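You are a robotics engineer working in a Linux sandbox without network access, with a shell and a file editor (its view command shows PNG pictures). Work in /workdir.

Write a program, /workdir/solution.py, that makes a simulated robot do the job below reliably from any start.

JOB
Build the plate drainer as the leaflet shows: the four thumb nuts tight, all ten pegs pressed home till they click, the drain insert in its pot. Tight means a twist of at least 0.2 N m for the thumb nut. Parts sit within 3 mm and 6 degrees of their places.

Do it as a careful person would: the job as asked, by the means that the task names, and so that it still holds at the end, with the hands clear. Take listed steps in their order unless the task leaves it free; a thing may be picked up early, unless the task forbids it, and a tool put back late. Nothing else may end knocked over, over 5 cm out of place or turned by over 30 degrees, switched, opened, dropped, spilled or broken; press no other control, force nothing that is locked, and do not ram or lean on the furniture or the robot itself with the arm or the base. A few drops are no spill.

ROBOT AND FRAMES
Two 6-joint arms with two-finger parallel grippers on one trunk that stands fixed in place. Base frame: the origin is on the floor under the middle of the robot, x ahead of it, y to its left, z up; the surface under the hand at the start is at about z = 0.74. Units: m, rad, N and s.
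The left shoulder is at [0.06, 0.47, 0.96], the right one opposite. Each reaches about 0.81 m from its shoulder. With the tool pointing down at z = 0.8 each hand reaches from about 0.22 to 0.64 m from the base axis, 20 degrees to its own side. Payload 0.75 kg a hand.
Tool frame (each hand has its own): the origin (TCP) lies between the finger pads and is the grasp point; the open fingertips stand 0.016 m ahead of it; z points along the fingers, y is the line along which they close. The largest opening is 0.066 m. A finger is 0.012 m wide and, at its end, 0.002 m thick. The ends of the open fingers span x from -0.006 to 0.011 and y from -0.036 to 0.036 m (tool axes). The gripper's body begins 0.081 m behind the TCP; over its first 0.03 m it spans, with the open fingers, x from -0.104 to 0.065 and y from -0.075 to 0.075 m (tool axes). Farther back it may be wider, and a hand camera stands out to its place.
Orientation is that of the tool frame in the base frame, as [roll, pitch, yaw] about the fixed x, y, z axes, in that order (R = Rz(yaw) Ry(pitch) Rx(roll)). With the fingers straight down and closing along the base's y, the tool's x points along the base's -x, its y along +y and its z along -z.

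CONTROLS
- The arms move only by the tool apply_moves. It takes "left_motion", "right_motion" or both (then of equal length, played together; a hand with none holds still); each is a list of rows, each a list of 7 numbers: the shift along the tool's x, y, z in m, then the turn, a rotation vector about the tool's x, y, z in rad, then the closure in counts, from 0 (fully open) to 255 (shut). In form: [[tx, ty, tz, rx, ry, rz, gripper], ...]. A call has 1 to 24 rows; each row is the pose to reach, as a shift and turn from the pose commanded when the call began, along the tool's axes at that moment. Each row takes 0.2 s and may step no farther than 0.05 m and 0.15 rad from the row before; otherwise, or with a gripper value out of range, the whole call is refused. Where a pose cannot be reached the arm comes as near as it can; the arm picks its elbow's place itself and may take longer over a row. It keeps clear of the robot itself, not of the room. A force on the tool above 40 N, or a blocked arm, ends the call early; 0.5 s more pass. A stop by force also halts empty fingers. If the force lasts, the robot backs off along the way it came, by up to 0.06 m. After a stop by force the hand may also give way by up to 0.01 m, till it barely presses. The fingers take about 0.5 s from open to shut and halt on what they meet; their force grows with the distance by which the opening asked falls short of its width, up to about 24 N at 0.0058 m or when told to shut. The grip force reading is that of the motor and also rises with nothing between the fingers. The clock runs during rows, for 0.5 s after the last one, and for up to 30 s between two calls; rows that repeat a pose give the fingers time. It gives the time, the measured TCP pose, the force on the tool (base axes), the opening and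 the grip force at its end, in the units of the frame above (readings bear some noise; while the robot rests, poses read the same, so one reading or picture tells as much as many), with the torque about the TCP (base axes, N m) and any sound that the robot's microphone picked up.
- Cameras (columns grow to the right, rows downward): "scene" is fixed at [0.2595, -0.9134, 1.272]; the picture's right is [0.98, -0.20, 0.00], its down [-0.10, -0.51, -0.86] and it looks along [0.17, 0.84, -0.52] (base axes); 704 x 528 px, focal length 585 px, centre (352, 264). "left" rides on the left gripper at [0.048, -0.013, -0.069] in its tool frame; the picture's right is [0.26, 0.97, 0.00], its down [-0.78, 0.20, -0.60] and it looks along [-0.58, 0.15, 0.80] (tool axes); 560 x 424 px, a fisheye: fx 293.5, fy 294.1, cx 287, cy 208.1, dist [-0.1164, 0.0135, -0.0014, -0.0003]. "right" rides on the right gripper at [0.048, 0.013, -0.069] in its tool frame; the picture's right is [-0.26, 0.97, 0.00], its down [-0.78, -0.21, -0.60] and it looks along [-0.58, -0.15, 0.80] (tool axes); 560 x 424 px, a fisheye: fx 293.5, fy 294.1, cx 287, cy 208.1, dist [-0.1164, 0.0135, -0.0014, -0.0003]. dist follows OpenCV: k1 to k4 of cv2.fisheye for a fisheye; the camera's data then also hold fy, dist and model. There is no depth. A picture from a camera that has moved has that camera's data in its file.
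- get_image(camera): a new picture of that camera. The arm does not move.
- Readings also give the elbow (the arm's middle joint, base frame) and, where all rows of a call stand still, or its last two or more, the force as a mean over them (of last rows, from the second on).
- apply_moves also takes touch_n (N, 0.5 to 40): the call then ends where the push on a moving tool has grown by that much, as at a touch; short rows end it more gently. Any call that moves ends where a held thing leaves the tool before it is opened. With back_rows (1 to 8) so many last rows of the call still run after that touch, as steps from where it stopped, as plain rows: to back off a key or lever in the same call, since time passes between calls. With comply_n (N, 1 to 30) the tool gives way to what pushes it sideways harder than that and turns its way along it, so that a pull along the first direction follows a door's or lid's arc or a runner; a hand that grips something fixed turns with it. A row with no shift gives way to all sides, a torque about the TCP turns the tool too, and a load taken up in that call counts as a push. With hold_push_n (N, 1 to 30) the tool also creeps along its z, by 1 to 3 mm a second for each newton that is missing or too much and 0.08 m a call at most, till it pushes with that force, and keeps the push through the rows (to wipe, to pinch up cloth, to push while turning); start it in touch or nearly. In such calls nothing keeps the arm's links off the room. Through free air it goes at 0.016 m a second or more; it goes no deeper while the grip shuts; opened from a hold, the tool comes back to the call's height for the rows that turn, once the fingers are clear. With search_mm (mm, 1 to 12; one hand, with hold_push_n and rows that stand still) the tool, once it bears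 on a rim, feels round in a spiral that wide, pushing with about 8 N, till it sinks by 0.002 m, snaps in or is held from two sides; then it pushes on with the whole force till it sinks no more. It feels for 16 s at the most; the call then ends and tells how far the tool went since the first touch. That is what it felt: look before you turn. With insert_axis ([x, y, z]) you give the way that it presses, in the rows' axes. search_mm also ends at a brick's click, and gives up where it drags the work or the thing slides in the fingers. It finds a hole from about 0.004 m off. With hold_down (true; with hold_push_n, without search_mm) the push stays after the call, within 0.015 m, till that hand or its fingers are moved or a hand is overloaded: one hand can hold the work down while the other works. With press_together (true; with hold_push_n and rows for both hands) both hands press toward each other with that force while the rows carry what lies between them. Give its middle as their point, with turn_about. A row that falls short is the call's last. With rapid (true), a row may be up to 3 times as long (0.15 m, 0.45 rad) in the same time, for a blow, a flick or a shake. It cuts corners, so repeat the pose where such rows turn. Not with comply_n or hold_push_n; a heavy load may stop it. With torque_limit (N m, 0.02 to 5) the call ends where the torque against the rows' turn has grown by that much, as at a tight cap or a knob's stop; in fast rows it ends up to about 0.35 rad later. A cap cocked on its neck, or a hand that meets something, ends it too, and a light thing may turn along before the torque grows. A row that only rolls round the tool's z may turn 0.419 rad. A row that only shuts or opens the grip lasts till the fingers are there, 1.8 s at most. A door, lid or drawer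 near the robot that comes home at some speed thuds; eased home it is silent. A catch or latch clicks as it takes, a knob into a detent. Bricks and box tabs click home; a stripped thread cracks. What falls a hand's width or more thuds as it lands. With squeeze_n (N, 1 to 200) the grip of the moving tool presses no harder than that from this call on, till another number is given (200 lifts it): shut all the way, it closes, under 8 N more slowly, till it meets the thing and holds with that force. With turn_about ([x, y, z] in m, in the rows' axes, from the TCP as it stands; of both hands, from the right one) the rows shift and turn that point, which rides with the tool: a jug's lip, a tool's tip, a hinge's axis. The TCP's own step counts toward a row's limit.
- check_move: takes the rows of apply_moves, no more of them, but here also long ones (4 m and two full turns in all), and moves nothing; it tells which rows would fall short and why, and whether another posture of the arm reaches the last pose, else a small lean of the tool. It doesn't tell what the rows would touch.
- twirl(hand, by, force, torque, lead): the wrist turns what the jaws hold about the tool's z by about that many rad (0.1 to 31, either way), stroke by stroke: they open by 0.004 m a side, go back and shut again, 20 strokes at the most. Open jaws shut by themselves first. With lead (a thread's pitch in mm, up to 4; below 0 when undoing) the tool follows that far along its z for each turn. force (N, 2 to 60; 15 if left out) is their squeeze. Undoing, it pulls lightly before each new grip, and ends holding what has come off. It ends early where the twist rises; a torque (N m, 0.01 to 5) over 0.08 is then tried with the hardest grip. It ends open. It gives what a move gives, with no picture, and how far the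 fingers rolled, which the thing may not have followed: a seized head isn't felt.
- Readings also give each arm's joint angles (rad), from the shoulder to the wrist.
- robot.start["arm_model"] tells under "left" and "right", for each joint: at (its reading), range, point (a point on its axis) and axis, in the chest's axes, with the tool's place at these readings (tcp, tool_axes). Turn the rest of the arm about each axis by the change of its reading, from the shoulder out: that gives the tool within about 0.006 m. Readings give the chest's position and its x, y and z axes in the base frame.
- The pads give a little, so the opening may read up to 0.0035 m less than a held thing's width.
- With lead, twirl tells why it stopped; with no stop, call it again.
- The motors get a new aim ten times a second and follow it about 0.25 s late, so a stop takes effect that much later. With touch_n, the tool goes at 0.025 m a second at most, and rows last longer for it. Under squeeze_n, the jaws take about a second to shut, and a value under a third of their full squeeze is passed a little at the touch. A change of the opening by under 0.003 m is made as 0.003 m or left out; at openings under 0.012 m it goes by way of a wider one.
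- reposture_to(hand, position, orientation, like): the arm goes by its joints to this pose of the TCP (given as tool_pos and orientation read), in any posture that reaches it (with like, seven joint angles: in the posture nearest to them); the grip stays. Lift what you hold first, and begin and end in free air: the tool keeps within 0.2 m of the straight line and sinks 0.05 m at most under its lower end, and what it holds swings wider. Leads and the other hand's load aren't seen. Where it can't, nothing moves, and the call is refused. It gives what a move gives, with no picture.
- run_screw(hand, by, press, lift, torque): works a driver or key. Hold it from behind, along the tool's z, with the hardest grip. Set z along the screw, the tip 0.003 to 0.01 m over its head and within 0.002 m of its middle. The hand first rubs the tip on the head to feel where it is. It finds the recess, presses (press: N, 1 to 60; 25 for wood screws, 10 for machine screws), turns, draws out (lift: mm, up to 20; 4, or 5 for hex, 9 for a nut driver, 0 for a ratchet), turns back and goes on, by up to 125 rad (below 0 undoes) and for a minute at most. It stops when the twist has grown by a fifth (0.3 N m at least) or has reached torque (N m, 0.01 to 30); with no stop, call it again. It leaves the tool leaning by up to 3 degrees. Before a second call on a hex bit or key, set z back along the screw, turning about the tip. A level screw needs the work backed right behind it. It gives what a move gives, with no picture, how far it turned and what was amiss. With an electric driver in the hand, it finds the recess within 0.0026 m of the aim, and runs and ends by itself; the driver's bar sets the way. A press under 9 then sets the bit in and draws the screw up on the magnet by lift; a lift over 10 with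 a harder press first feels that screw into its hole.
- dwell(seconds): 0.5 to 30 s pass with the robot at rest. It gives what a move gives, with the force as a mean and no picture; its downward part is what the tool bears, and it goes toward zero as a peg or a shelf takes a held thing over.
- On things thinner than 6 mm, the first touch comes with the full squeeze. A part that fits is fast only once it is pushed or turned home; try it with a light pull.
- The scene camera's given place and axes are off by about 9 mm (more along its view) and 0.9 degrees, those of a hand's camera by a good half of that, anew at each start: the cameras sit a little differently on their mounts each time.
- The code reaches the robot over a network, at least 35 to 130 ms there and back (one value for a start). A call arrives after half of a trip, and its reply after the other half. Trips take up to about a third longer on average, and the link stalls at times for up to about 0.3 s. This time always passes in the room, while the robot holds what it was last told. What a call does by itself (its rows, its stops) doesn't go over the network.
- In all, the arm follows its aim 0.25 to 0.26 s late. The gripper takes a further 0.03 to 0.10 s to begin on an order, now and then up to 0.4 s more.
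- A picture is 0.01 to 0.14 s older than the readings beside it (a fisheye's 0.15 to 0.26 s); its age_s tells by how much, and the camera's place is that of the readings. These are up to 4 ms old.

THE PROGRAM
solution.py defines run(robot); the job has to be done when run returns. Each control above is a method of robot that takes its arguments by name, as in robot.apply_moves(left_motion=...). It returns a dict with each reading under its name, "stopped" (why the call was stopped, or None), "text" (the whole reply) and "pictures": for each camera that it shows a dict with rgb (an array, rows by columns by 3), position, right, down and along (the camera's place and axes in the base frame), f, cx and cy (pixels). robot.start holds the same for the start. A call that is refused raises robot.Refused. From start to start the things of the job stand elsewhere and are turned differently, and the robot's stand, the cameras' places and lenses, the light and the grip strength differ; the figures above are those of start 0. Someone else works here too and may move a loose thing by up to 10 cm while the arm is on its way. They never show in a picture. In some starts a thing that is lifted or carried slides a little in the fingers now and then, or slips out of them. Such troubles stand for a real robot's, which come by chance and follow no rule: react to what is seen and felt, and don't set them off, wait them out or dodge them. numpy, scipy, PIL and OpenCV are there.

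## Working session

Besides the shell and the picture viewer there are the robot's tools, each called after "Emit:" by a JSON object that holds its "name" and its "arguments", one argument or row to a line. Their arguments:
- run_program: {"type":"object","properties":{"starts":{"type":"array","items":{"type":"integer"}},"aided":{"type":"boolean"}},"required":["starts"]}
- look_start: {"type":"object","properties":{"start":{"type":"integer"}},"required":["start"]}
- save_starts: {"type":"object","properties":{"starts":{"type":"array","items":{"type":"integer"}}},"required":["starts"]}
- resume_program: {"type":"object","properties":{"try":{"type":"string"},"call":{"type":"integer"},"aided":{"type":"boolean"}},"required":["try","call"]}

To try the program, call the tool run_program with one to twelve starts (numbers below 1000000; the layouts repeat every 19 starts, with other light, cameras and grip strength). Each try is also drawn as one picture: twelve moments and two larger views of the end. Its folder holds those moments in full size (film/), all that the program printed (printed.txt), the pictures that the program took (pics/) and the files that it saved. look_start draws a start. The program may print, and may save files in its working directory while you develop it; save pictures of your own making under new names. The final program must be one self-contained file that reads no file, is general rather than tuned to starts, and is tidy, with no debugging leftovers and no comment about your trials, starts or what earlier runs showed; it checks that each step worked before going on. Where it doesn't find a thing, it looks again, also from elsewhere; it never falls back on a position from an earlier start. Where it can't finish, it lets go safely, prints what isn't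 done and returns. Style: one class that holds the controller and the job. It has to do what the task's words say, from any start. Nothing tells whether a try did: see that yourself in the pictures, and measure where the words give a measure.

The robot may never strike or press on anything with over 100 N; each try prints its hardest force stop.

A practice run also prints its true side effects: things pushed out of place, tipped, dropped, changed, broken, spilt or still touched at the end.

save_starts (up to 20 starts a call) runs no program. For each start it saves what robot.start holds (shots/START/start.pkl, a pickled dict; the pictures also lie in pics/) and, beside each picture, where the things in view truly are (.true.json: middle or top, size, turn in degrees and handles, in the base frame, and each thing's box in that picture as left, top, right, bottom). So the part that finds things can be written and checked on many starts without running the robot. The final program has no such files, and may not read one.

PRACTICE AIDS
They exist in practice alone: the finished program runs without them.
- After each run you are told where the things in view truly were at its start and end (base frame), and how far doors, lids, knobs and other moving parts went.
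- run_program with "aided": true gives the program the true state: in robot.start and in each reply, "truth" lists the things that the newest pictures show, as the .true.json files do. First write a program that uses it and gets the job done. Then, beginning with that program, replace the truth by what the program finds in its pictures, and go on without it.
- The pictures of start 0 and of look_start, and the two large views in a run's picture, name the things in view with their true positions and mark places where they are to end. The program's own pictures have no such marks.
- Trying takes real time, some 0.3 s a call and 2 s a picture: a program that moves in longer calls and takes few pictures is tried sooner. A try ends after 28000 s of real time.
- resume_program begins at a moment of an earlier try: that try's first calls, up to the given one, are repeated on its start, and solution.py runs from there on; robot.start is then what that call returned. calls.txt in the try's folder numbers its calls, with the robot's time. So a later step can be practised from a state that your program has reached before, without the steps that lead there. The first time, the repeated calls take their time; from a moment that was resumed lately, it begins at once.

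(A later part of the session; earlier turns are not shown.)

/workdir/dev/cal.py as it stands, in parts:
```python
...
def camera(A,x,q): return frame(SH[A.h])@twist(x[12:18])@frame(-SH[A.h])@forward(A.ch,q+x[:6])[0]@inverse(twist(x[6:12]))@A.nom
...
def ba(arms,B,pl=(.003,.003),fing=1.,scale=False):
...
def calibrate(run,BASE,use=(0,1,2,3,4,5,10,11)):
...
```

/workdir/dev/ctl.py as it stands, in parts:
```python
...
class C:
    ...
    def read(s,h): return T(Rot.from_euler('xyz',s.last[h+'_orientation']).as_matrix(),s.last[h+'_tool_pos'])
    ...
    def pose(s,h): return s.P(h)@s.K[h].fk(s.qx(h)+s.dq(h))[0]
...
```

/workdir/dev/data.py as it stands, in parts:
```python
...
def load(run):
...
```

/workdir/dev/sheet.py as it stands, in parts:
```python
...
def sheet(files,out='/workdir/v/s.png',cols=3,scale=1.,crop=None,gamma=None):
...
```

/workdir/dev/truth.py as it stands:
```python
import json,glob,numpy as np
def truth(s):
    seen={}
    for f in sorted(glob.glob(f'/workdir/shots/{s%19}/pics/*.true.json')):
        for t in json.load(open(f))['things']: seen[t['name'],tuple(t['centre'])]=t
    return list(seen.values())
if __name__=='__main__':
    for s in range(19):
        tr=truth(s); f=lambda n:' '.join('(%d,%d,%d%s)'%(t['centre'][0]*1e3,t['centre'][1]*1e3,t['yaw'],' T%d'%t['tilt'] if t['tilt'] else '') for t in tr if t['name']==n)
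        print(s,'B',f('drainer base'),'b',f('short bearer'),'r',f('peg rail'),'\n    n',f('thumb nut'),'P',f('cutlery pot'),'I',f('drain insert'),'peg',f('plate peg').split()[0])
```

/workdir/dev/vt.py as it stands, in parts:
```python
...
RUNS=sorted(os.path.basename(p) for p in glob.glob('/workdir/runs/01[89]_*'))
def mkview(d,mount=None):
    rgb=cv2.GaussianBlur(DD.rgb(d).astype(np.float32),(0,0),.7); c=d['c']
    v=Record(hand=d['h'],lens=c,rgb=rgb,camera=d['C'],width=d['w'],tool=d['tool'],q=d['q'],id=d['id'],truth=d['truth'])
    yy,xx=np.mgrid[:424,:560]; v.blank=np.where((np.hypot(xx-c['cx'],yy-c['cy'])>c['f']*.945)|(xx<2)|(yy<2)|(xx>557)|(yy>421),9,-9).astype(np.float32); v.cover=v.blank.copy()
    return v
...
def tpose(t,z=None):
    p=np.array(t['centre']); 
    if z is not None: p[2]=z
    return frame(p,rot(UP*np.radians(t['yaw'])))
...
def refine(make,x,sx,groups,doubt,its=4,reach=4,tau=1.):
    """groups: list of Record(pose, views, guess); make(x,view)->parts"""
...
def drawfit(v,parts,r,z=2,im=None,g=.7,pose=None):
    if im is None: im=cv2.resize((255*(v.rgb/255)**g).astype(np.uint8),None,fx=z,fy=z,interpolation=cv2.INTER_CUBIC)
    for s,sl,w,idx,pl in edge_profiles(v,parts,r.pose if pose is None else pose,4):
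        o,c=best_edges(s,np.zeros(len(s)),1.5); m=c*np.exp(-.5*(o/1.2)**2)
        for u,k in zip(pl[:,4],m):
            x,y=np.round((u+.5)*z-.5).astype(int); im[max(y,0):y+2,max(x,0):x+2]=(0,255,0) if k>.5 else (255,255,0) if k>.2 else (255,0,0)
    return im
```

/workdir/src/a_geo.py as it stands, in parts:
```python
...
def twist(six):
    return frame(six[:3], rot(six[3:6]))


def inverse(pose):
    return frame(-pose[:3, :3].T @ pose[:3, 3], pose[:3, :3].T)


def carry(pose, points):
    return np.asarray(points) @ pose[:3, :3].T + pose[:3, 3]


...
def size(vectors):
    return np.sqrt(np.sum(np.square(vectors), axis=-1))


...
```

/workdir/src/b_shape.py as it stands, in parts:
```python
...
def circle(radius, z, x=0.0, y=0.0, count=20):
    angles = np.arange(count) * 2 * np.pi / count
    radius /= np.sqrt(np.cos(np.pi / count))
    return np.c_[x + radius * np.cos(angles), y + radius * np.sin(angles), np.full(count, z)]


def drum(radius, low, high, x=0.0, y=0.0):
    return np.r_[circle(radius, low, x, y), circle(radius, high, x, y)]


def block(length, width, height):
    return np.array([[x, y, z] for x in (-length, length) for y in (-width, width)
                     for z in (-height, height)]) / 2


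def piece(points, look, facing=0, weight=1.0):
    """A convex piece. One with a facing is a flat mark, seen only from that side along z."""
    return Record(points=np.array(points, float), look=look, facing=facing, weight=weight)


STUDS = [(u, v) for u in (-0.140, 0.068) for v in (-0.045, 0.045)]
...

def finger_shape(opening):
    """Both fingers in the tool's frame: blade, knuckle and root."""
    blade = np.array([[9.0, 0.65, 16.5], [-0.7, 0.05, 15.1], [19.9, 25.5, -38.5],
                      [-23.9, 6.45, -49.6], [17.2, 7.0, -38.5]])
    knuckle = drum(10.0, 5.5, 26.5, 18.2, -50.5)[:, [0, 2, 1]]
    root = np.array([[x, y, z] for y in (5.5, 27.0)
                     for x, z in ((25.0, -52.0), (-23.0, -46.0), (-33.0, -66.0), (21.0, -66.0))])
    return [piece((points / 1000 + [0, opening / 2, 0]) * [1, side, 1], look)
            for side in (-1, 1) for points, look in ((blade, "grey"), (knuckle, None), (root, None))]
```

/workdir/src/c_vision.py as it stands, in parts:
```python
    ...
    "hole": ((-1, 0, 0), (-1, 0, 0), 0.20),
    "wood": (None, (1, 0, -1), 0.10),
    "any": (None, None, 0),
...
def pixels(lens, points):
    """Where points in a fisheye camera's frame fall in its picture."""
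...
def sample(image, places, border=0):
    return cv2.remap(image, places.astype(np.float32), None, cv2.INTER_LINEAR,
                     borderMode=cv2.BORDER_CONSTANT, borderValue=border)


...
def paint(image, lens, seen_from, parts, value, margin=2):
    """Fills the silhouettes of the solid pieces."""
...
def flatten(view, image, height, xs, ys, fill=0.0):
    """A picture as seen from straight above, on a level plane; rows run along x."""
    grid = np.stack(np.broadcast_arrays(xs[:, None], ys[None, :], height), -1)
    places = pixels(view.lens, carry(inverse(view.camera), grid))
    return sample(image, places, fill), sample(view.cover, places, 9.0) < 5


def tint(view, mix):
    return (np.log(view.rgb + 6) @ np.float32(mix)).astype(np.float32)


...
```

View /workdir/v/s.png

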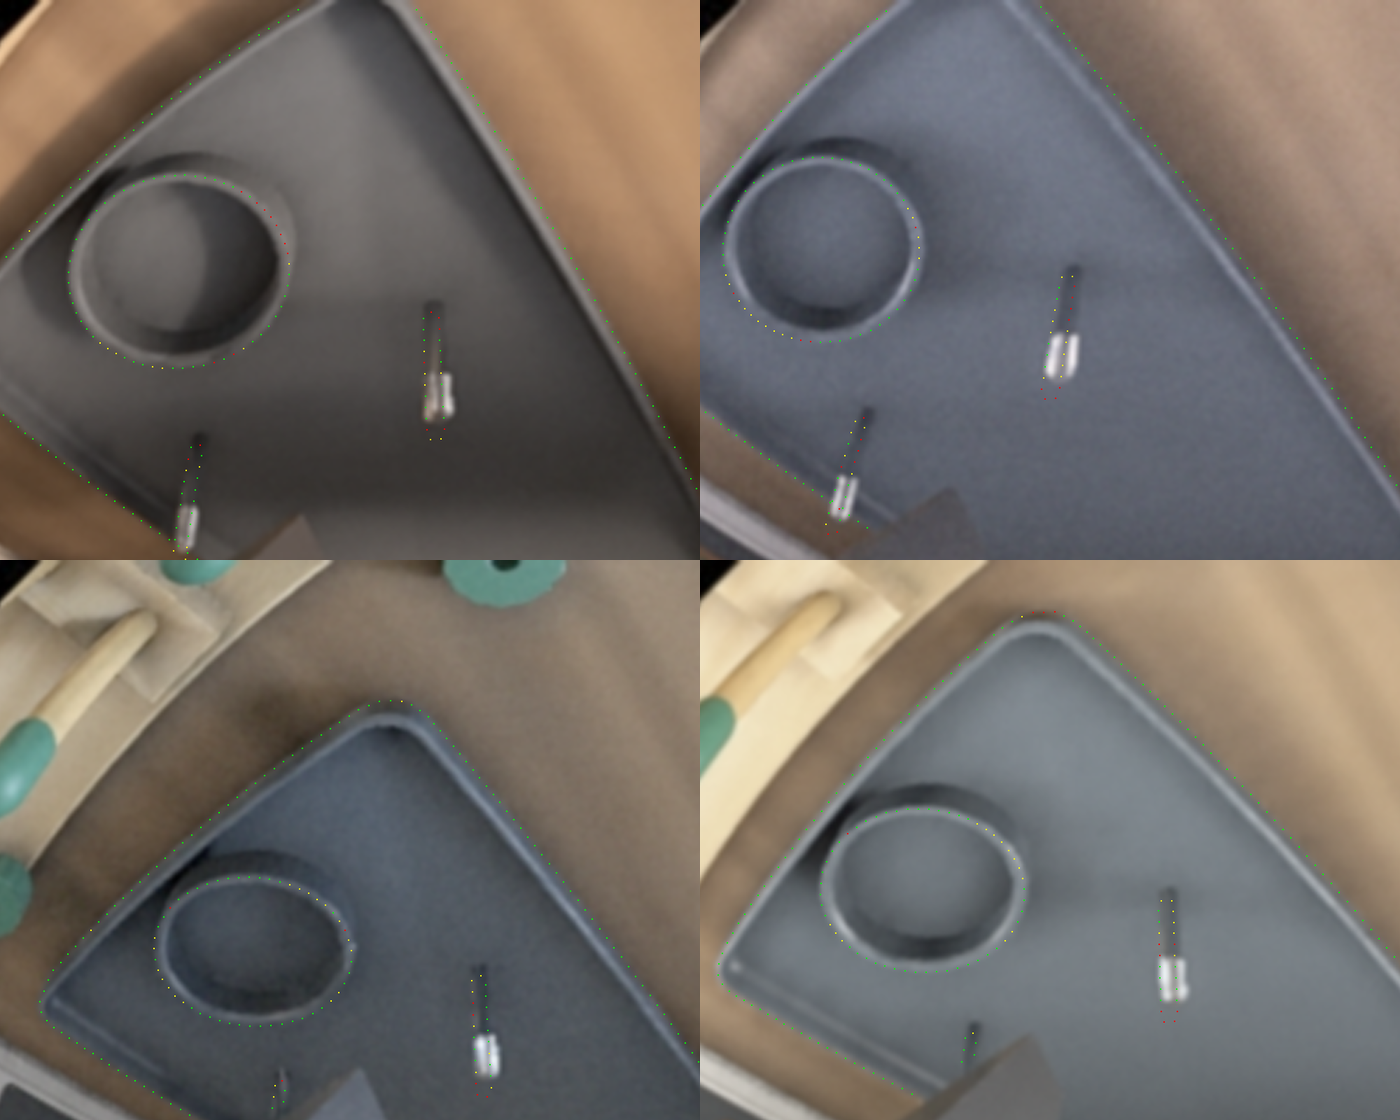

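```bash
cd /workdir; python3 - <<'E'
s=open('src/c_vision.py').read()
s=s.replace('''    "wood": (None''','''    "bright": ((0.3, 0.3, 0.4), (0, 0, 1), 0.20),
    "wood": (None''')
open('src/c_vision.py','w').write(s)
E
cat > /tmp/t.py <<'E'
from cal import *
def make(x,v=None):
    L,W,cr,rim,ro,ri,rt,ra,sr,sl,stp,u1,u2,vv=x/1e3
    tray=[circle(cr,z,a*(L/2-cr),b*(W/2-cr),16) for a in(-1,1) for b in(-1,1) for z in(.003,rim)]
    return [piece(np.vstack(tray),'grey'),piece(circle(ro,rt,ra,count=32),'bright',1,.3),piece(circle(ri,rt,ra,count=32),'hole',1,.3)]+[piece(drum(sr,sl,stp,u,s*vv),'bright') for u in(u1,u2) for s in(-1,1)]
x=np.array([334.2,169.5,12,13,32,29,15,126.5,3,40,49,-140,67.5,45])
for it in range(2):
  BASE=make(x); G=[]
  for run in RUNS[it::2]:
    t0=time.time(); c=calibrate(run,BASE); t1=time.time()-t0; tb=tpose([t for t in c.truth if t['name']=='drainer base'][0],TABLE)
    if it: print(run[9:],[len(A.obs) for A in c.arms],'rms %.2f'%c.rms,gap(tb,c.B)[[0,1,5]]*1e3,'pl',*[(A.x[12:]*1e3).round() for A in c.arms],'f',*[gap(twist(A.x[6:12]),A.f.pose)[:3]*1e3 for A in c.arms],'rigid %.2f'%ba(c.arms,c.B,(1e-4,1e-4))[1],'scale %.2f %.4f'%ba(c.arms,c.B,scale=True)[1:])
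    G+=[Record(pose=r.pose,guess=r.pose,views=[v]) for A in c.arms for v,r in A.fits]
  x=refine(make,x,[.01,2,3,3,2,2,5,2,1,3,3,1,1,1],G,[.002]*3+[.006]*3,its=4)
im=[drawfit(g.views[0],make(x),g,z=4)[0:800,300:1300] for g in (G[11],G[27],G[43],G[59])]
sheet(im,cols=2,scale=.7)
E
./py /tmp/t.py
```

```text
0 n 28051 med 0.368 in1 0.83 [ 334.2   169.34   12.11   13.04   32.11   28.64   14.68  126.19    2.92   39.46   47.58 -140.53   67.01   44.98]
1 n 28225 med 0.207 in1 0.88 [ 334.2   169.33   12.15   13.03   32.14   28.51   14.55  126.11    2.94   38.99   46.56 -140.81   66.77   44.97]
2 n 28337 med 0.194 in1 0.89 [ 334.2   169.32   12.15   13.02   32.16   28.45   14.49  126.08    2.98   38.53   46.03 -140.98   66.64   44.95]
3 n 28375 med 0.190 in1 0.90 [ 334.2   169.32   12.15   13.02   32.16   28.42   14.46  126.07    3.02   38.     45.74 -141.08   66.56   44.94]
 sd [0.01 0.12 0.21 0.17 0.08 0.07 0.19 0.09 0.05 0.3  0.2  0.1  0.12 0.07]
20 [8, 8] rms 0.58 [ 6.02 -1.17  4.11] pl [-0.  0. -1.  3. -2. -0.] [ 0. -0. -3.  0. -1. -0.] f [-0.28 -0.17 -0.24] [-0.98  0.03  0.35] rigid 0.66 scale 0.57 0.0034
22 [8, 8] rms 0.68 [ 1.42  1.22 -0.35] pl [ 0. -0. -3. -1.  0.  0.] [-0.  0. -2.  0.  2.  0.] f [-0.6   0.51 -0.22] [-0.85  0.59  0.45] rigid 0.74 scale 0.68 0.0011
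24 [8, 8] rms 0.48 [ 0.65  3.55 20.36] pl [ 1.  0. -2. -1.  3.  0.] [-1. -0. -3.  2.  2.  0.] f [-0.2   0.14  0.13] [-0.51  0.26  0.46] rigid 0.58 scale 0.48 -0.0000
26 [8, 8] rms 0.55 [ 1.83  7.89 22.78] pl [ 0. -0. -1. -1.  1.  0.] [-0.  0. -3. -2. -1. -0.] f [-0.52  0.14 -0.17] [-0.76  0.29  0.44] rigid 0.60 scale 0.56 0.0017
28 [8, 8] rms 0.53 [-2.53  0.3   0.33] pl [-0.  2. -5. -4.  3.  0.] [ 0. -2. -2.  0.  0. -0.] f [-1.41  0.44  0.73] [-0.5   0.31  0.32] rigid 0.80 scale 0.53 0.0025
30 [8, 8] rms 0.54 [-2.51  4.23  6.12] pl [ 0. -1. -0.  3. -2.  0.] [-0.  1. -0. -2. -2.  0.] f [-0.27  0.03 -0.15] [-0.34  1.05  0.3 ] rigid 0.63 scale 0.54 0.0017
33 [8, 8] rms 0.38 [ 3.36 -4.77  1.59] pl [ 0. -0. -2.  1. -0.  0.] [-0.  0. -1. -0.  0.  0.] f [-0.23 -0.29  0.19] [-0.75 -0.07  0.1 ] rigid 0.41 scale 0.38 0.0010
35 [8, 8] rms 0.65 [ -2.42  -2.49 -18.06] pl [-1. -0.  0.  0.  1. -0.] [ 1.  0. -2.  2.  1. -0.] f [-0.35 -0.22 -0.25] [-0.56  0.65  0.44] rigid 0.68 scale 0.64 -0.0013
37 [8, 8] rms 0.59 [-2.77 -1.21 -0.57] pl [ 1.  1. -1. -1. -1.  0.] [-1. -1. -4. -0. -0.  0.] f [-0.24  0.13  0.27] [-0.79  0.42  0.03] rigid 0.66 scale 0.58 0.0026
0 n 27936 med 0.369 in1 0.82 [ 334.2   169.19   12.23   13.18   32.13   28.41   14.7   126.15    3.01   37.35   45.59 -141.16   66.47   44.94]
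1 n 28072 med 0.226 in1 0.87 [ 334.2   169.19   12.25   13.2    32.14   28.42   14.77  126.18    3.03   36.62   45.53 -141.23   66.41   44.95]
2 n 28113 med 0.206 in1 0.88 [ 334.2   169.19   12.25   13.21   32.14   28.43   14.8   126.19    3.04   35.83   45.49 -141.28   66.35   44.95]
3 n 28128 med 0.203 in1 0.90 [ 334.2   169.18   12.23   13.21   32.14   28.43   14.81  126.19    3.06   35.17   45.43 -141.33   66.3    44.95]
 sd [0.01 0.12 0.21 0.16 0.08 0.08 0.18 0.09 0.05 0.23 0.2  0.1  0.12 0.07]
```

```bash
cd /workdir; python3 - <<'E'
s=open('src/b_shape.py').read()
i=s.index('STUDS =');j=s.index('def finger_shape')
s=s[:i]+'''STUDS = [(u, v) for u in (-0.1415, 0.0665) for v in (-0.045, 0.045)]
RING = 0.1265


def base_shape():
    """The origin is on the table under the middle; x runs toward the pot's ring."""
    tray = [circle(0.0122, z, x * 0.1553, y * 0.0726, 16)
            for x in (-1, 1) for y in (-1, 1) for z in (0.003, 0.0132)]
    return ([piece(np.vstack(tray), "grey"),
             piece(circle(0.0322, 0.0148, RING, count=32), "bright", 1, 0.3),
             piece(circle(0.0285, 0.0148, RING, count=32), "hole", 1, 0.3)]
            + [piece(drum(0.003, 0.034, 0.0455, u, v), "bright") for u, v in STUDS])


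'''+s[j:]
open('src/b_shape.py','w').write(s)
E
cat > /tmp/t.py <<'E'
from cal import *
import multiprocessing as mp
def job(run):
    c=calibrate(run,base_shape())
    for A in c.arms:
        A.fits=None; A.f=Record(pose=A.f.pose,score=A.f.score); A.mount=inverse(twist(A.x[6:12]))@A.nom
        for v in A.V: v.rgb=None; v.cover=None; v.blank=None; v.truth=None
    pickle.dump(c,open(f'/workdir/dev/cache/{run}.pkl','wb')); return '%s %.2f'%(run[9:],c.rms)
os.makedirs('/workdir/dev/cache',exist_ok=True)
with mp.Pool(2) as p: print(p.map(job,RUNS))
E
./py /tmp/t.py
cat >> dev/cal.py <<'E'
def cached(run):
    c=pickle.load(open(f'/workdir/dev/cache/{run}.pkl','rb')); st,D=DD.load(run); D={d['id']:d for d in D}; c.V=[]
    for A in c.arms:
        for i,v in enumerate(A.V):
            w=mkview(D[v.id]); v.rgb,v.blank,v.cover=w.rgb,w.blank,w.cover; paint(v.cover,v.lens,inverse(A.mount),finger_shape(v.width),9,3); v.i=i
            if i<13: c.V.append(v)
    tb=tpose([t for t in c.truth if t['name']=='drainer base'][0],TABLE); c.G=c.B@inverse(tb)
    u={}
    for t in c.truth: u.setdefault((t['name'],)+tuple(np.round(np.array(t['centre'])/.004)),t)
    c.truth=list(u.values()); return c
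def near(V,p,n=6,far=.4):
    o=[]
    for v in V:
        X=carry(inverse(v.camera),p); u=pixels(v.lens,X)
        if X[2]>0 and size(X)<far and sample(v.cover,u[None,None],9.)[0,0]<5: o.append((size(X),v))
    return [v for _,v in sorted(o,key=lambda a:a[0])[:n]]
def crop(v,parts,r,p,half=.06,out=300):
    u=pixels(v.lens,carry(inverse(v.camera),p)); h=half/size(p-v.camera[:3,3])*293; z=max(1,int(round(out/2/h))); im=drawfit(v,parts,r,z=z); h=out//2
    im=np.pad(im,((h,h),(h,h),(0,0))); x,y=(u*z).astype(int); return im[y:y+out,x:x+out]
E
cat > /tmp/t.py <<'E'
from cal import *
import collections
Cs=[cached(r) for r in RUNS[::3]]
print({t['name']:t.get('size') for t in Cs[0].truth})
def bar(x,holes):
    L,W,H=x[:3]/1e3
    return [piece(block(L,W,H),'wood',0,.5)]+[piece(circle(r/1e3,H/2,u/1e3),'hole',1) for u,r in holes]
M={'short bearer':(lambda x,v:bar(x,[(-x[3],x[4]),(x[3],x[4])]),[128,26,16,45,3.5],[2,2,2,1,1]),
'peg rail':(lambda x,v:bar(x,[(-x[3],x[4]),(x[3],x[4])]+[(k*x[5],x[6]) for k in range(-2,3)]),[240,28,18,104,3.5,32,4.7],[2,2,2,1,1,1,1]),
'thumb nut':(lambda x,v:[piece(drum(x[0]/1e3,-x[1]/2e3,x[1]/2e3),'green'),piece(circle(x[2]/1e3,x[1]/2e3),'hole',1)],[12.5,14,2.7],[1,2,1]),
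'cutlery pot':(lambda x,v:[piece(np.r_[circle(x[0]/1e3,-x[2]/2e3),circle(x[1]/1e3,x[2]/2e3)],'green'),piece(circle(x[3]/1e3,x[2]/2e3),'hole',1)],[28,28,80,25],[3,3,3,3]),
'drain insert':(lambda x,v:[piece(drum(x[0]/1e3,-.05,-.05+x[1]/1e3),'white'),piece(drum(x[2]/1e3,-.045,.04),'white'),piece(drum(x[3]/1e3,x[4]/1e3,x[5]/1e3),'white')],[24.5,4,3,7,38,50],[2,2,2,2,4,3]),
'plate peg':(lambda x,v:[piece(np.r_[circle(x[0]/1e3,x[1]/1e3),*[circle(x[0]/1e3*np.cos(a),(x[2]-x[3]+x[3]*np.sin(a))/1e3,count=12) for a in(0,.5,1.,1.4)]],'green'),piece(drum(x[4]/1e3,-.015,.02),'any',0,.3)],[6,22,42.5,6,4.5],[1,3,.01,2,1])}
ims=[]
for name,(make,x,sx) in M.items():
    G=[]; x=np.array(x,float); print(name)
    for c in Cs:
        for t in c.truth:
            if t['name']==name and t['tilt']==0:
                g=c.G@tpose(t); V=near(c.V,g[:3,3]); r=fit(make(x,None),g,V,[.004,.004,.002,.01,.01,.02]); G.append(Record(pose=r.pose,guess=g,views=V))
    x=refine(make,x,sx,G,[.01,.01,.004,.01,.01,.02],its=3)
    E=np.array([gap(g.guess,g.pose) for g in G])*1e3; print('  off',E.mean(0),E.std(0),'scores',np.percentile([fit(make(x,None),g.pose,g.views,[.002]*3+[.01]*3,(4,)).score for g in G],[0,10,50,100]))
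    for g in (G[0],G[len(G)//2],G[-1]): ims+=[crop(v,make(x,None),g,g.pose[:3,3],half={'peg rail':.13,'thumb nut':.025}.get(name,.07)) for v in g.views[:3:2]]
sheet(ims,cols=6)
E
./py /tmp/t.py | grep -v '^[01] n'
```

```text
['19 0.54', '20 0.58', '21 0.56', '22 0.68', '23 0.40', '24 0.49', '25 0.53', '26 0.55', '27 0.44', '28 0.48', '29 0.46', '30 0.54', '31 0.51', '33 0.38', '34 0.44', '35 0.68', '36 0.61', '37 0.58']
{'drainer base': [0.335, 0.17, 0.049], 'short bearer': [0.128, 0.026, 0.016], 'peg rail': [0.24, 0.028, 0.018], 'cutlery pot': [0.056, 0.056, 0.08], 'drain insert': [0.049, 0.049, 0.1], 'thumb nut': [0.025, 0.025, 0.014], 'plate peg': [0.012, 0.012, 0.085]}
short bearer
2 n 5080 med 0.472 in1 0.75 [128.1   25.99  15.23  45.12   2.94]
 sd [0.33 0.2  0.35 0.1  0.07]
  off [-0.69  0.38 -2.2   0.4  -0.89  0.17] [0.94 0.49 0.42 1.41 2.06 6.05] scores [0.67 0.68 0.73 0.85]
peg rail
2 n 9019 med 0.458 in1 0.79 [240.47  28.54  17.35 104.21   3.01  32.07   4.45]
 sd [0.39 0.17 0.28 0.12 0.08 0.05 0.05]
  off [-0.66  0.45 -2.36  0.64  0.58 -2.86] [1.6  0.51 0.57 1.22 3.41 5.77] scores [0.7  0.72 0.77 0.85]
thumb nut
2 n 3434 med 0.248 in1 0.95 [12.96  9.42  2.7 ]
 sd [0.07 0.28 0.06]
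  off [ 0.42 -0.69  0.03  0.12  0.11 -0.08] [1.36 0.61 0.44 0.29 0.25 0.3 ] scores [0.73 0.85 0.92 0.97]
cutlery pot
2 n 2156 med 0.339 in1 0.88 [27.4  28.01 79.22 24.89]
 sd [0.15 0.1  0.43 0.08]
  off [ 0.67 -0.92 -1.85  1.44  1.15 -0.09] [0.38 0.46 0.59 0.69 4.15 0.97] scores [0.79 0.8  0.83 0.87]
drain insert
2 n 1628 med 0.420 in1 0.77 [24.38  2.84  3.45  7.58 35.   47.33]
 sd [0.13 0.69 0.13 0.2  0.86 0.67]
  off [ 0.45 -0.78  0.2  -1.49  0.02 -0.25] [1.15 0.28 0.3  2.56 4.02 0.44] scores [0.49 0.53 0.59 0.64]
plate peg
2 n 5021 med 0.605 in1 0.69 [ 5.76 25.12 42.5   6.87  4.79]
 sd [0.06 0.33 0.01 0.65 0.1 ]
  off [ 0.65 -0.75 -0.89 -0.12 -0.03  0.06] [0.95 0.43 0.23 0.47 0.62 0.19] scores [0.69 0.72 0.74 0.81]
```

View /workdir/v/s.png

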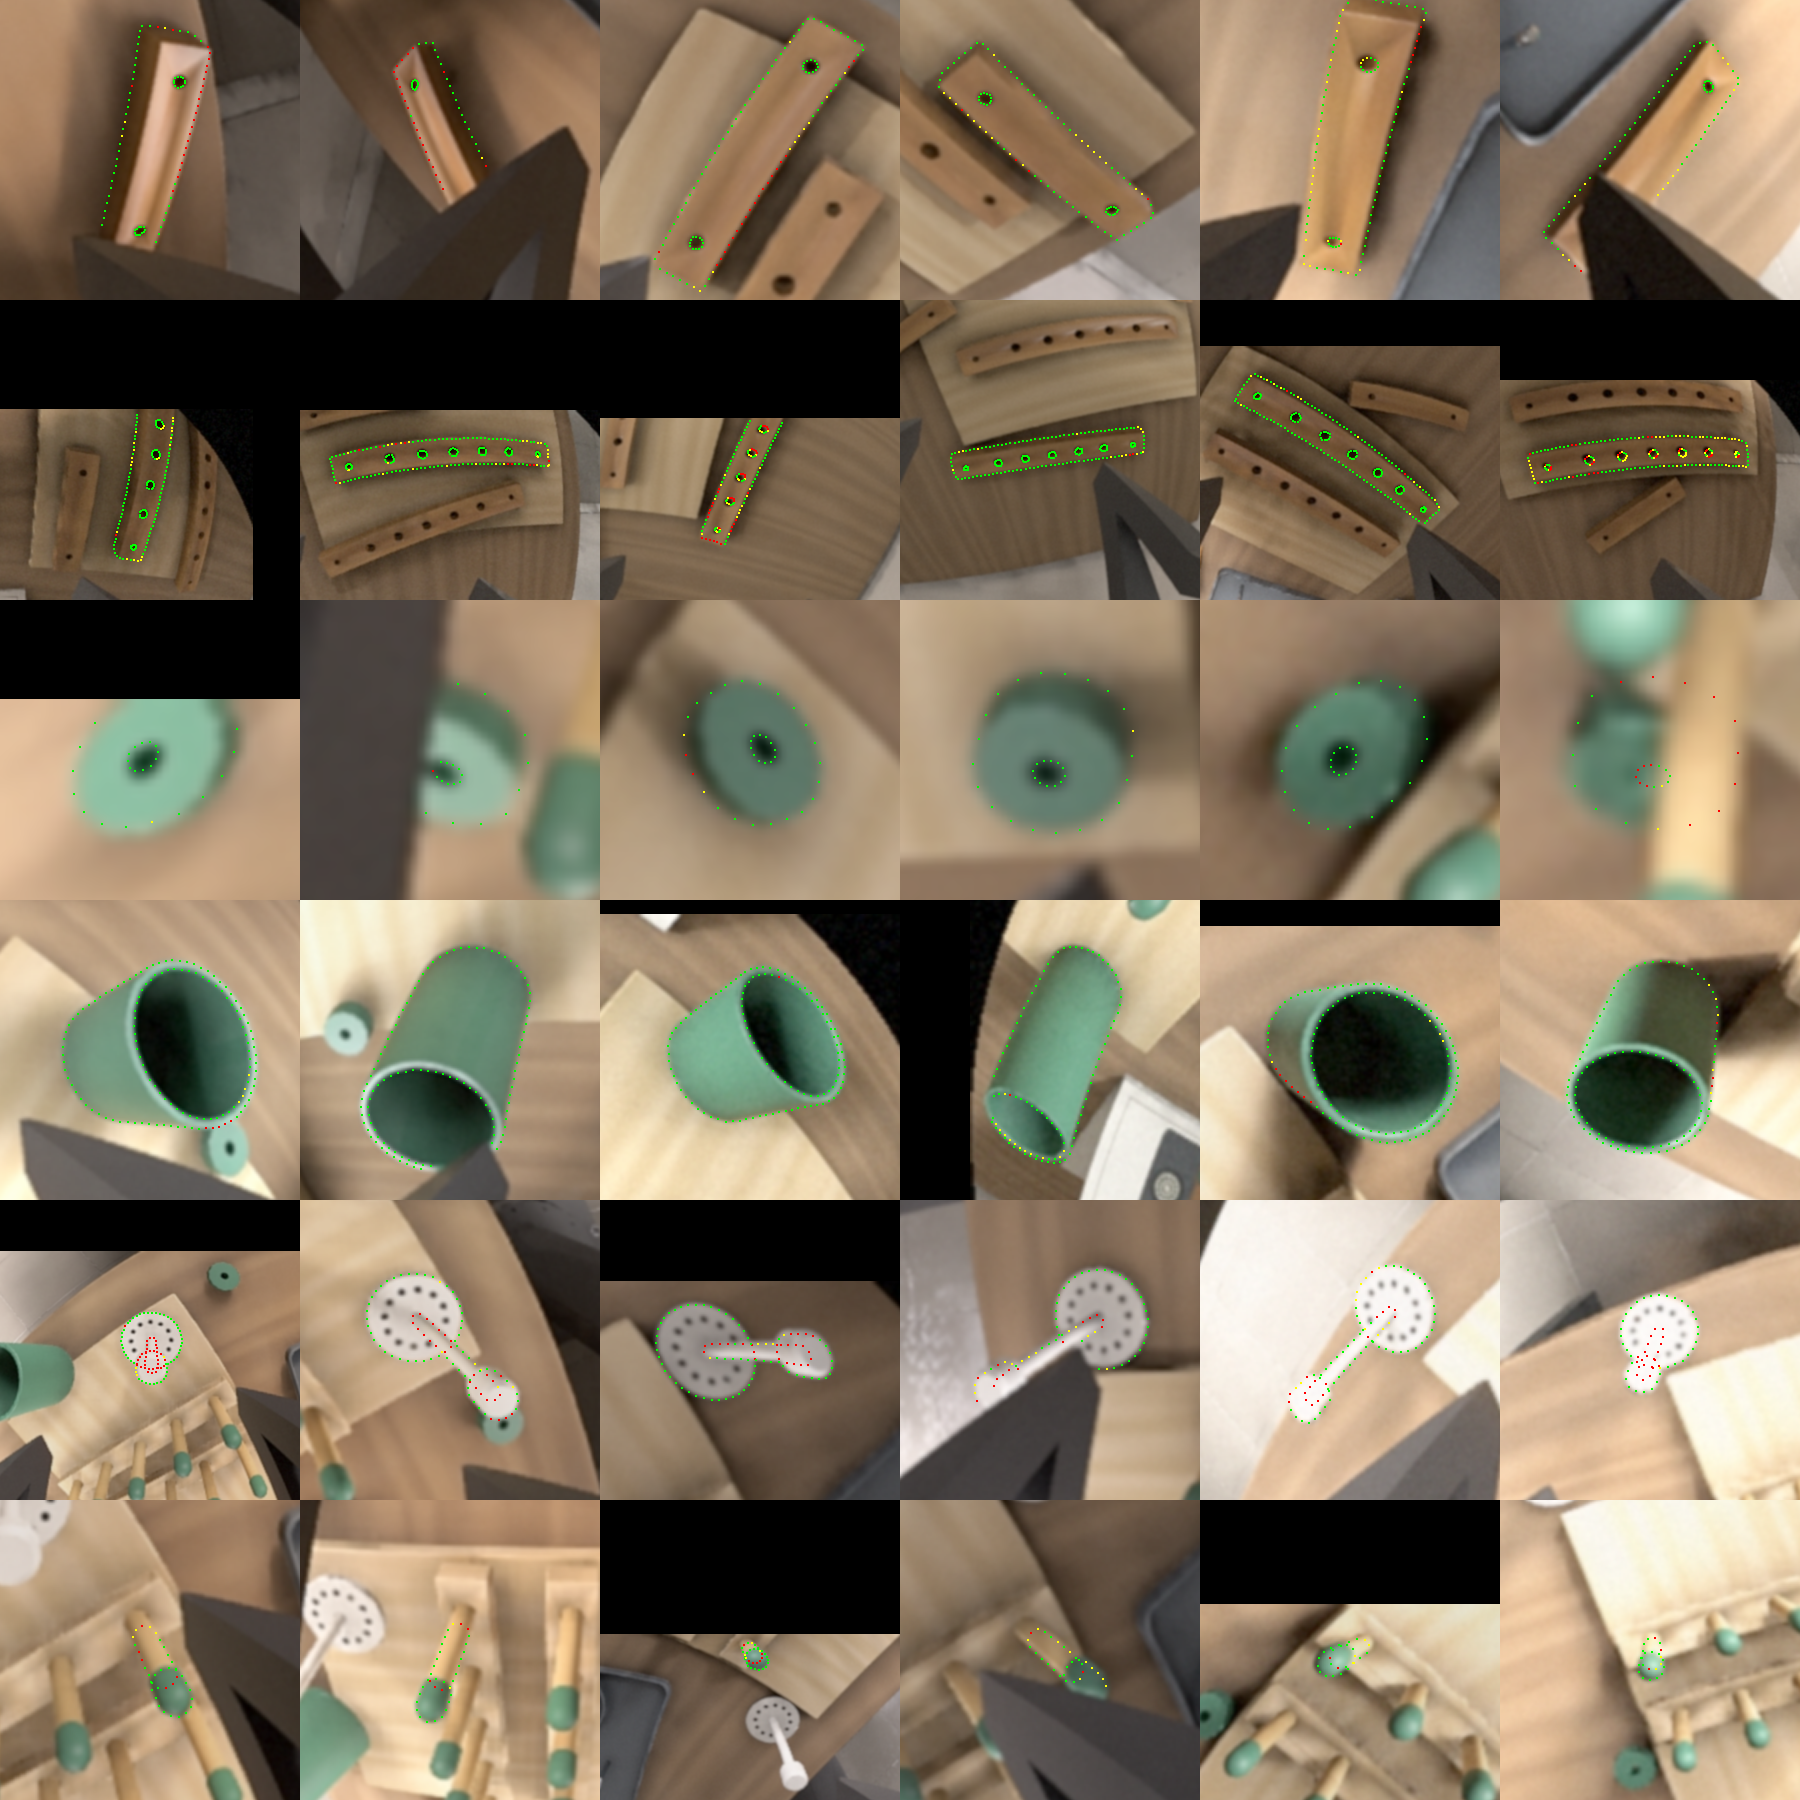

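```bash
cd /workdir; python3 - <<'E'
s=open('src/b_shape.py').read()
s=s.replace('(0.003, 0.0132)','(0.005, 0.0152)').replace('0.0148','0.0168').replace('0.034, 0.0455','0.036, 0.0475')
s+='''
def bar_shape(length, width, height, stud_holes, peg_holes=()):
    return ([piece(block(length, width, height), "wood", 0, 0.5)]
            + [piece(circle(0.003, side * height / 2, x), "hole", side)
               for x in (-stud_holes, stud_holes) for side in (1, -1)]
            + [piece(circle(0.0045, height / 2, x), "hole", 1) for x in peg_holes])


def peg_shape():
    dome = [circle(0.0058 * np.cos(a), 0.0365 + 0.006 * np.sin(a), count=12) for a in (0, 0.5, 1, 1.4)]
    return [piece(np.vstack([circle(0.0058, 0.025)] + dome), "green"),
            piece(drum(0.0046, -0.0415, 0.025), "any", 0, 0.3)]


PEG_HOLES = [0.032 * k for k in range(-2, 3)]
SHAPES = {
    "base": base_shape(),
    "bearer": bar_shape(0.128, 0.026, 0.016, 0.045),
    "rail": bar_shape(0.240, 0.028, 0.018, 0.104, PEG_HOLES),
    "nut": [piece(drum(0.0128, -0.003, 0.007), "green"), piece(circle(0.0027, 0.007), "hole", 1),
            piece(circle(0.0027, -0.007), "hole", -1)],
    "peg": peg_shape(),
    "pot": [piece(np.r_[circle(0.0275, -0.04), circle(0.028, 0.04)], "green"),
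            piece(circle(0.0249, 0.04), "hole", 1)],
    "insert": [piece(drum(0.0244, -0.05, -0.047), "white"), piece(drum(0.0035, -0.04, 0.036), "white"),
               piece(drum(0.0076, 0.036, 0.049), "white")],
}

'''
open('src/b_shape.py','w').write(s)
E
cat > dev/mkcache.py <<'E'
from cal import *
import multiprocessing as mp
def job(run):
    c=calibrate(run,base_shape())
    for A in c.arms:
        A.fits=None; A.f=Record(pose=A.f.pose,score=A.f.score); A.mount=inverse(twist(A.x[6:12]))@A.nom
        for v in A.V: v.rgb=None; v.cover=None; v.blank=None; v.truth=None
    pickle.dump(c,open(f'/workdir/dev/cache/{run}.pkl','wb')); return '%s %.2f'%(run[9:],c.rms)
with mp.Pool(2) as p: print(p.map(job,RUNS))
E
./py dev/mkcache.py
cat > /tmp/t.py <<'E'
from cal import *
xs=np.arange(.2,.8,.002); ys=np.arange(-.62,.62,.002); o=[]
def mean(V,f,h):
    S=0;N=0
    for v in V:
        m,s=flatten(v,f(v),h,xs,ys); d=np.sqrt((xs[:,None]-v.camera[0,3])**2+(ys-v.camera[1,3])**2+(h-v.camera[2,3])**2); w=s*((v.camera[2,3]-h)/d)**2/d**2*(d<.5)
        if m.ndim==3: w=w[...,None]
        S=S+m*w; N=N+w
    return S/(N+1e-3)
g=lambda a,lo,hi:np.repeat(np.clip((a-lo)/(hi-lo)*255,0,255)[...,None],3,2).astype(np.uint8)[::-1,::-1]
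def dark(v):
    L=np.log(v.rgb[...,0]+6); return cv2.morphologyEx(L,cv2.MORPH_BLACKHAT,np.ones((13,13),np.uint8))
for run in ('018_start19','018_start24','018_start27','019_start35'):
    c=cached(run); V=c.V
    o+=[(255*(mean(V,lambda v:v.rgb,.762)/255)**.7).astype(np.uint8)[::-1,::-1],g(mean(V,lambda v:tint(v,(1,0,-1)),.757),0,1.1),g(mean(V,dark,.764),0,.8)]
sheet(o,cols=3)
E
./py /tmp/t.py
```

```text
['19 0.54', '20 0.57', '21 0.55', '22 0.68', '23 0.40', '24 0.48', '25 0.52', '26 0.55', '27 0.44', '28 0.48', '29 0.46', '30 0.54', '31 1.05', '33 0.38', '34 0.44', '35 0.68', '36 0.61', '37 0.58']
```

View /workdir/v/s.png

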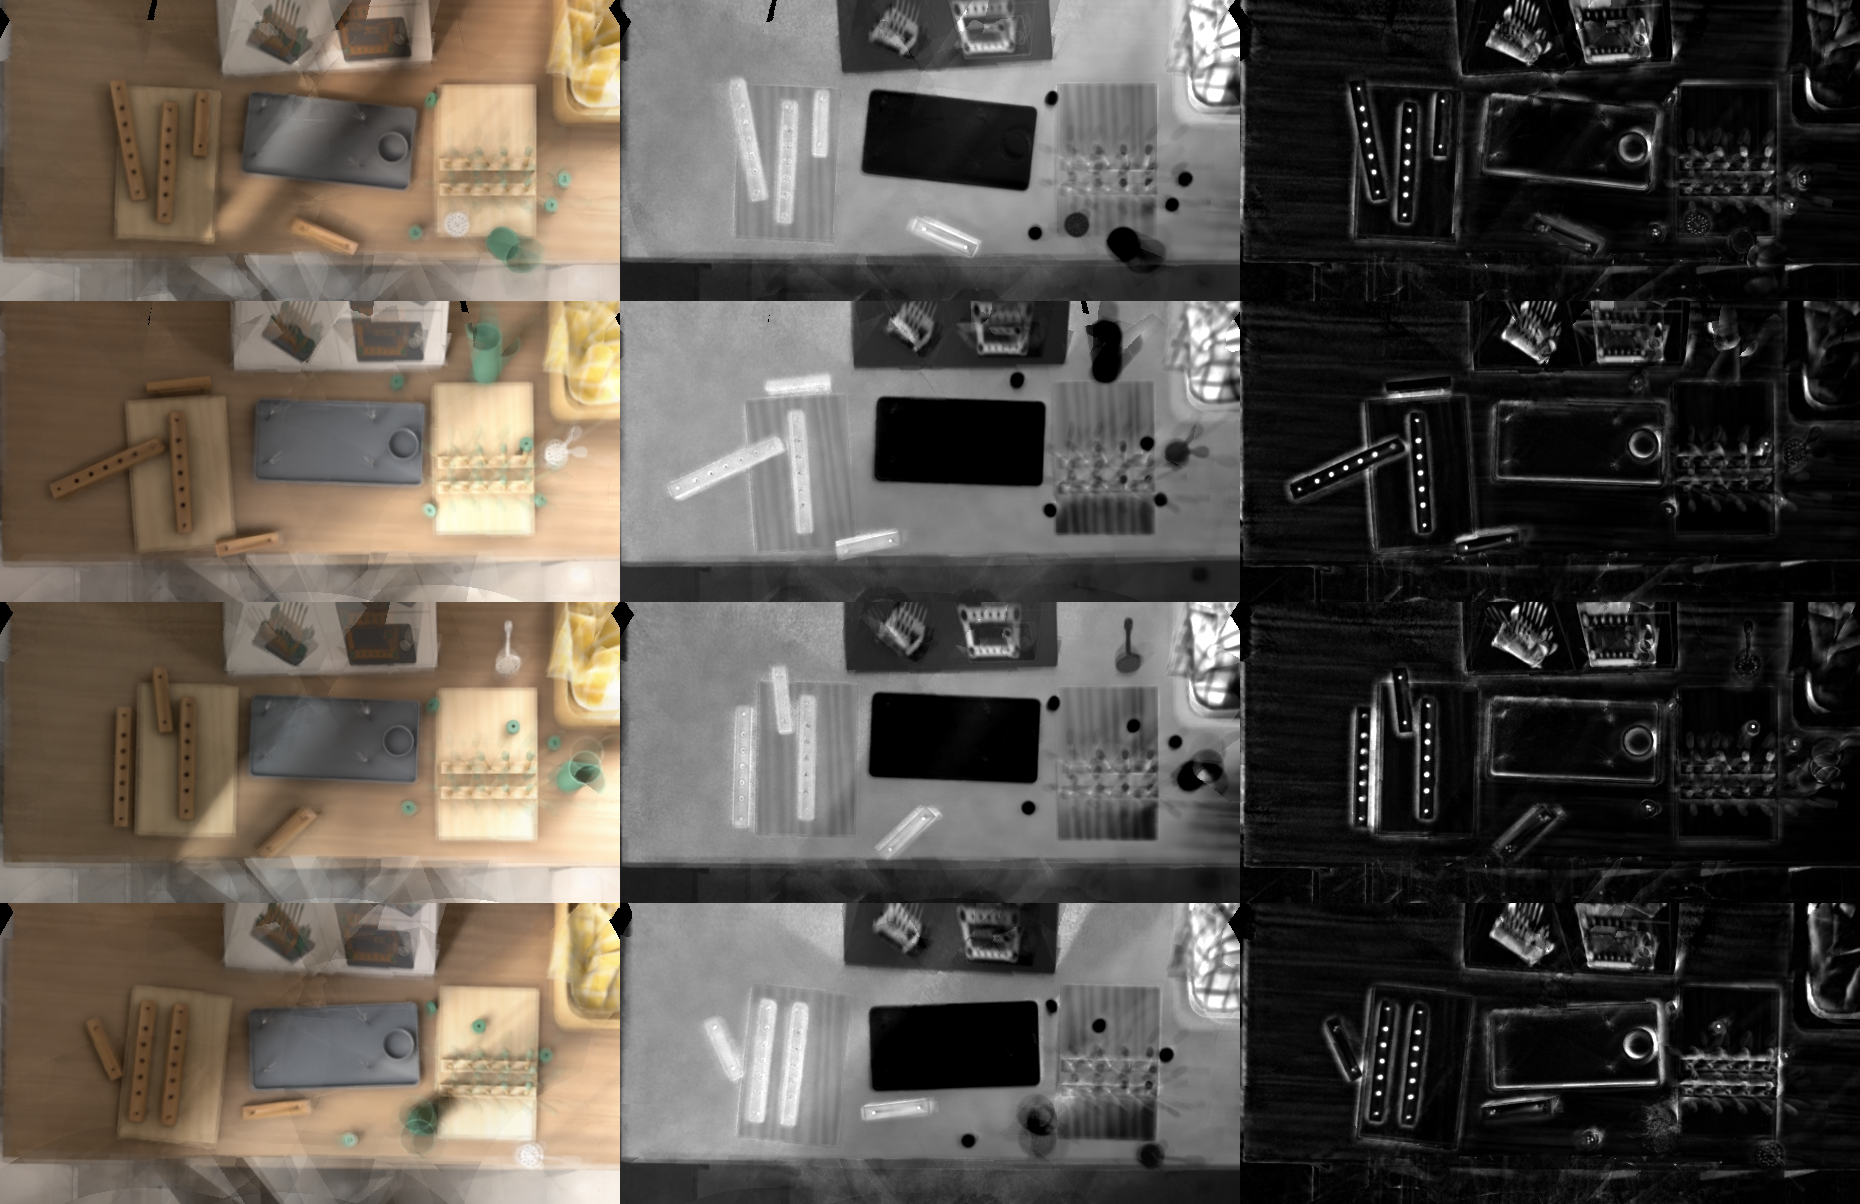

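```bash
cd /workdir
./py dev/truth.py | paste - - | sed 's/\s\+/ /g'
cat > /tmp/t.py <<'E'
from cal import *
xs=np.arange(.16,.9,.004); ys=np.arange(-.8,.8,.004); o=[]
def mean(V,f,h):
    S=0;N=0
    for v in V:
        m,s=flatten(v,f(v),h,xs,ys); d=np.sqrt((xs[:,None]-v.camera[0,3])**2+(ys-v.camera[1,3])**2+(h-v.camera[2,3])**2); w=s*((v.camera[2,3]-h)/d)**2/d**2*(d<.6)
        if m.ndim==3: w=w[...,None]
        S=S+m*w; N=N+w
    return S/(N+1e-3)
for run in RUNS:
    c=cached(run); V=c.V
    im=(255*(mean(V,lambda v:v.rgb,.742)/255)**.6).astype(np.uint8)[::-1,::-1].copy(); cv2.putText(im,str(int(run[9:])%19),(3,15),0,.5,(255,255,255))
    for x in(.3,.5,.7):
        for y in np.arange(-.6,.61,.2): cv2.circle(im,(int((.8-y)/.004)-1,int((.9-x)/.004)-1),1,(0,255,255),-1)
    o.append(im)
sheet(o,cols=4,scale=1.2)
E
./py /tmp/t.py
```

```text
0 B (523,-39,-96) b (327,-31,66) (554,216,-2) r (477,285,-2) (520,363,11) n (447,-513,-42) (337,-210,-84) (608,-245,-2 T43) (396,-486,95) P (312,-386,99 T18) I (354,-294,57) peg (425,-279,-90)
1 B (474,-11,-91) b (297,88,-96) (349,238,-23) r (431,314,-4) (468,458,133 T4) n (273,-342,93 T57) (596,-110,17) (513,-222,5) (515,-357,-89) P (335,-159,166) I (314,-439,-164) peg (375,-229,-90)
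2 B (527,-49,-93) b (358,129,150 T8) (637,239,-164 T8) r (470,270,8) (493,359,-167) n (339,-87,-23) (596,-422,-105) (318,-494,-117) (639,-401,11) P (457,-530,58) I (363,-256,128) peg (425,-279,-90)
3 B (496,75,-86) b (282,232,97) (509,335,179) r (447,379,1) (480,536,128 T4) n (280,-16,151) (303,80,163) (331,-76,105) (580,-291,-61) P (573,-225,17) I (355,-408,48) peg (375,-179,-90)
4 B (542,-2,-93) b (338,-14,-106) (358,160,178) r (458,318,3) (414,402,-3) n (575,-212,22) (299,-442,-141) (408,-181,-178) (365,-177,164) P (514,-465,90) I (371,-431,-54) peg (425,-229,-90)
5 B (520,-65,-93) b (318,121,-83 T7) (637,257,95 T90) r (461,254,3) (472,403,-67 T3) n (380,-245,-155 T28) (511,-437,-144) (646,-180,-169) (399,-466,70 T33) P (670,-360,-62 T12) I (496,-504,54) peg (425,-279,-90)
6 B (522,-17,-88) b (344,207,-90) (656,253,13 T7) r (485,305,0) (544,441,-6) n (311,-390,129) (310,-218,68) (303,-121,-123) (339,-282,-21) P (661,-342,23 T15) I (423,-465,161) peg (425,-229,-90)
7 B (534,-34,-91) b (339,7,137) (551,203,-11) r (485,282,-11) (549,413,113 T4) n (304,-284,81) (293,-365,138) (649,-322,2 T48) (593,-243,-9 T21) P (354,-526,93) I (452,-506,30) peg (425,-279,-90)
8 B (536,-49,-92) b (343,47,133) (610,296,6) r (494,246,-1) (478,376,178) n (394,-195,81) (527,-490,-99) (557,-404,-159) (605,-247,-102 T49) P (458,-523,-108) I (725,-394,103 T100) peg (425,-279,-90)
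9 B (512,10,-81) b (367,271,-178) (555,257,3) r (472,318,3) (532,442,-17 T8) n (609,-229,-137) (333,-423,37) (349,-473,-146) (305,-356,10) P (514,-458,-9) I (360,-179,0) peg (425,-229,-90)
10 B (520,0,-90) b (329,115,-124) (651,288,7 T7) r (476,315,8) (549,409,-174) n (558,-195,85 T24) (538,-288,-21) (306,-317,23) (354,-443,104) P (415,-443,87) I (670,-306,107 T14) peg (425,-229,-90)
11 B (570,0,-90) b (413,117,-95) (599,270,6) r (513,326,6) (442,446,-10 T8) n (355,-216,58) (642,-230,43) (346,-24,-70) (702,-331,-80 T90) P (393,-135,-143) I (442,-453,24) peg (475,-229,-90)
12 B (534,44,-97) b (465,293,-157) (635,360,-81) r (481,384,2) (447,542,112 T3) n (323,-10,-88) (307,-233,-132) (394,-86,141) (305,-328,-55) P (624,-214,-84) I (444,-406,-164) peg (425,-179,-90)
13 B (463,-13,-94) b (306,195,68) (386,434,-151 T24) r (425,297,4) (420,362,4) n (355,-434,-122) (266,-293,28) (271,-118,19) (474,-425,155) P (540,-271,106) I (618,-358,-56 T15) peg (375,-229,-90)
14 B (582,67,-92) b (419,121,-68) (629,313,-2) r (552,382,-2) (604,472,168) n (436,-122,-23) (684,-243,173) (684,-138,169) (359,-344,-170) P (590,-178,-40) I (673,-317,-56) peg (475,-179,-90)
15 B (533,-45,-104) b (372,201,-25) (585,201,-165) r (485,263,-2) (426,369,-161 T10) n (305,-41,51) (320,-434,150 T23) (325,-179,13) (525,-292,2) P (634,-406,116) I (453,-487,-5) peg (425,-279,-90)
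16 B (518,-48,-87) b (508,413,25) (388,66,97) r (475,271,-5) (481,336,-5) n (327,-76,-63) (559,-336,142) (600,-243,77 T90) (505,-473,121) P (369,-225,18) I (302,-448,-56) peg (430,-280,-91)
17 B (513,51,-88) b (520,397,3) (369,129,-110) r (479,354,3) (508,494,0) n (305,-112,34) (512,-402,93) (637,-74,-101) (422,-427,178) P (583,-179,-73) I (308,-366,-120) peg (425,-179,-90)
18 B (545,-38,-88) b (445,391,-14 T10) (324,128,-100 T13) r (486,265,4) (485,313,-178) n (317,-159,-148) (334,-213,-128) (335,-416,-80) (411,-490,127) P (301,-320,0 T12) I (632,-336,75) peg (425,-279,-90)
```

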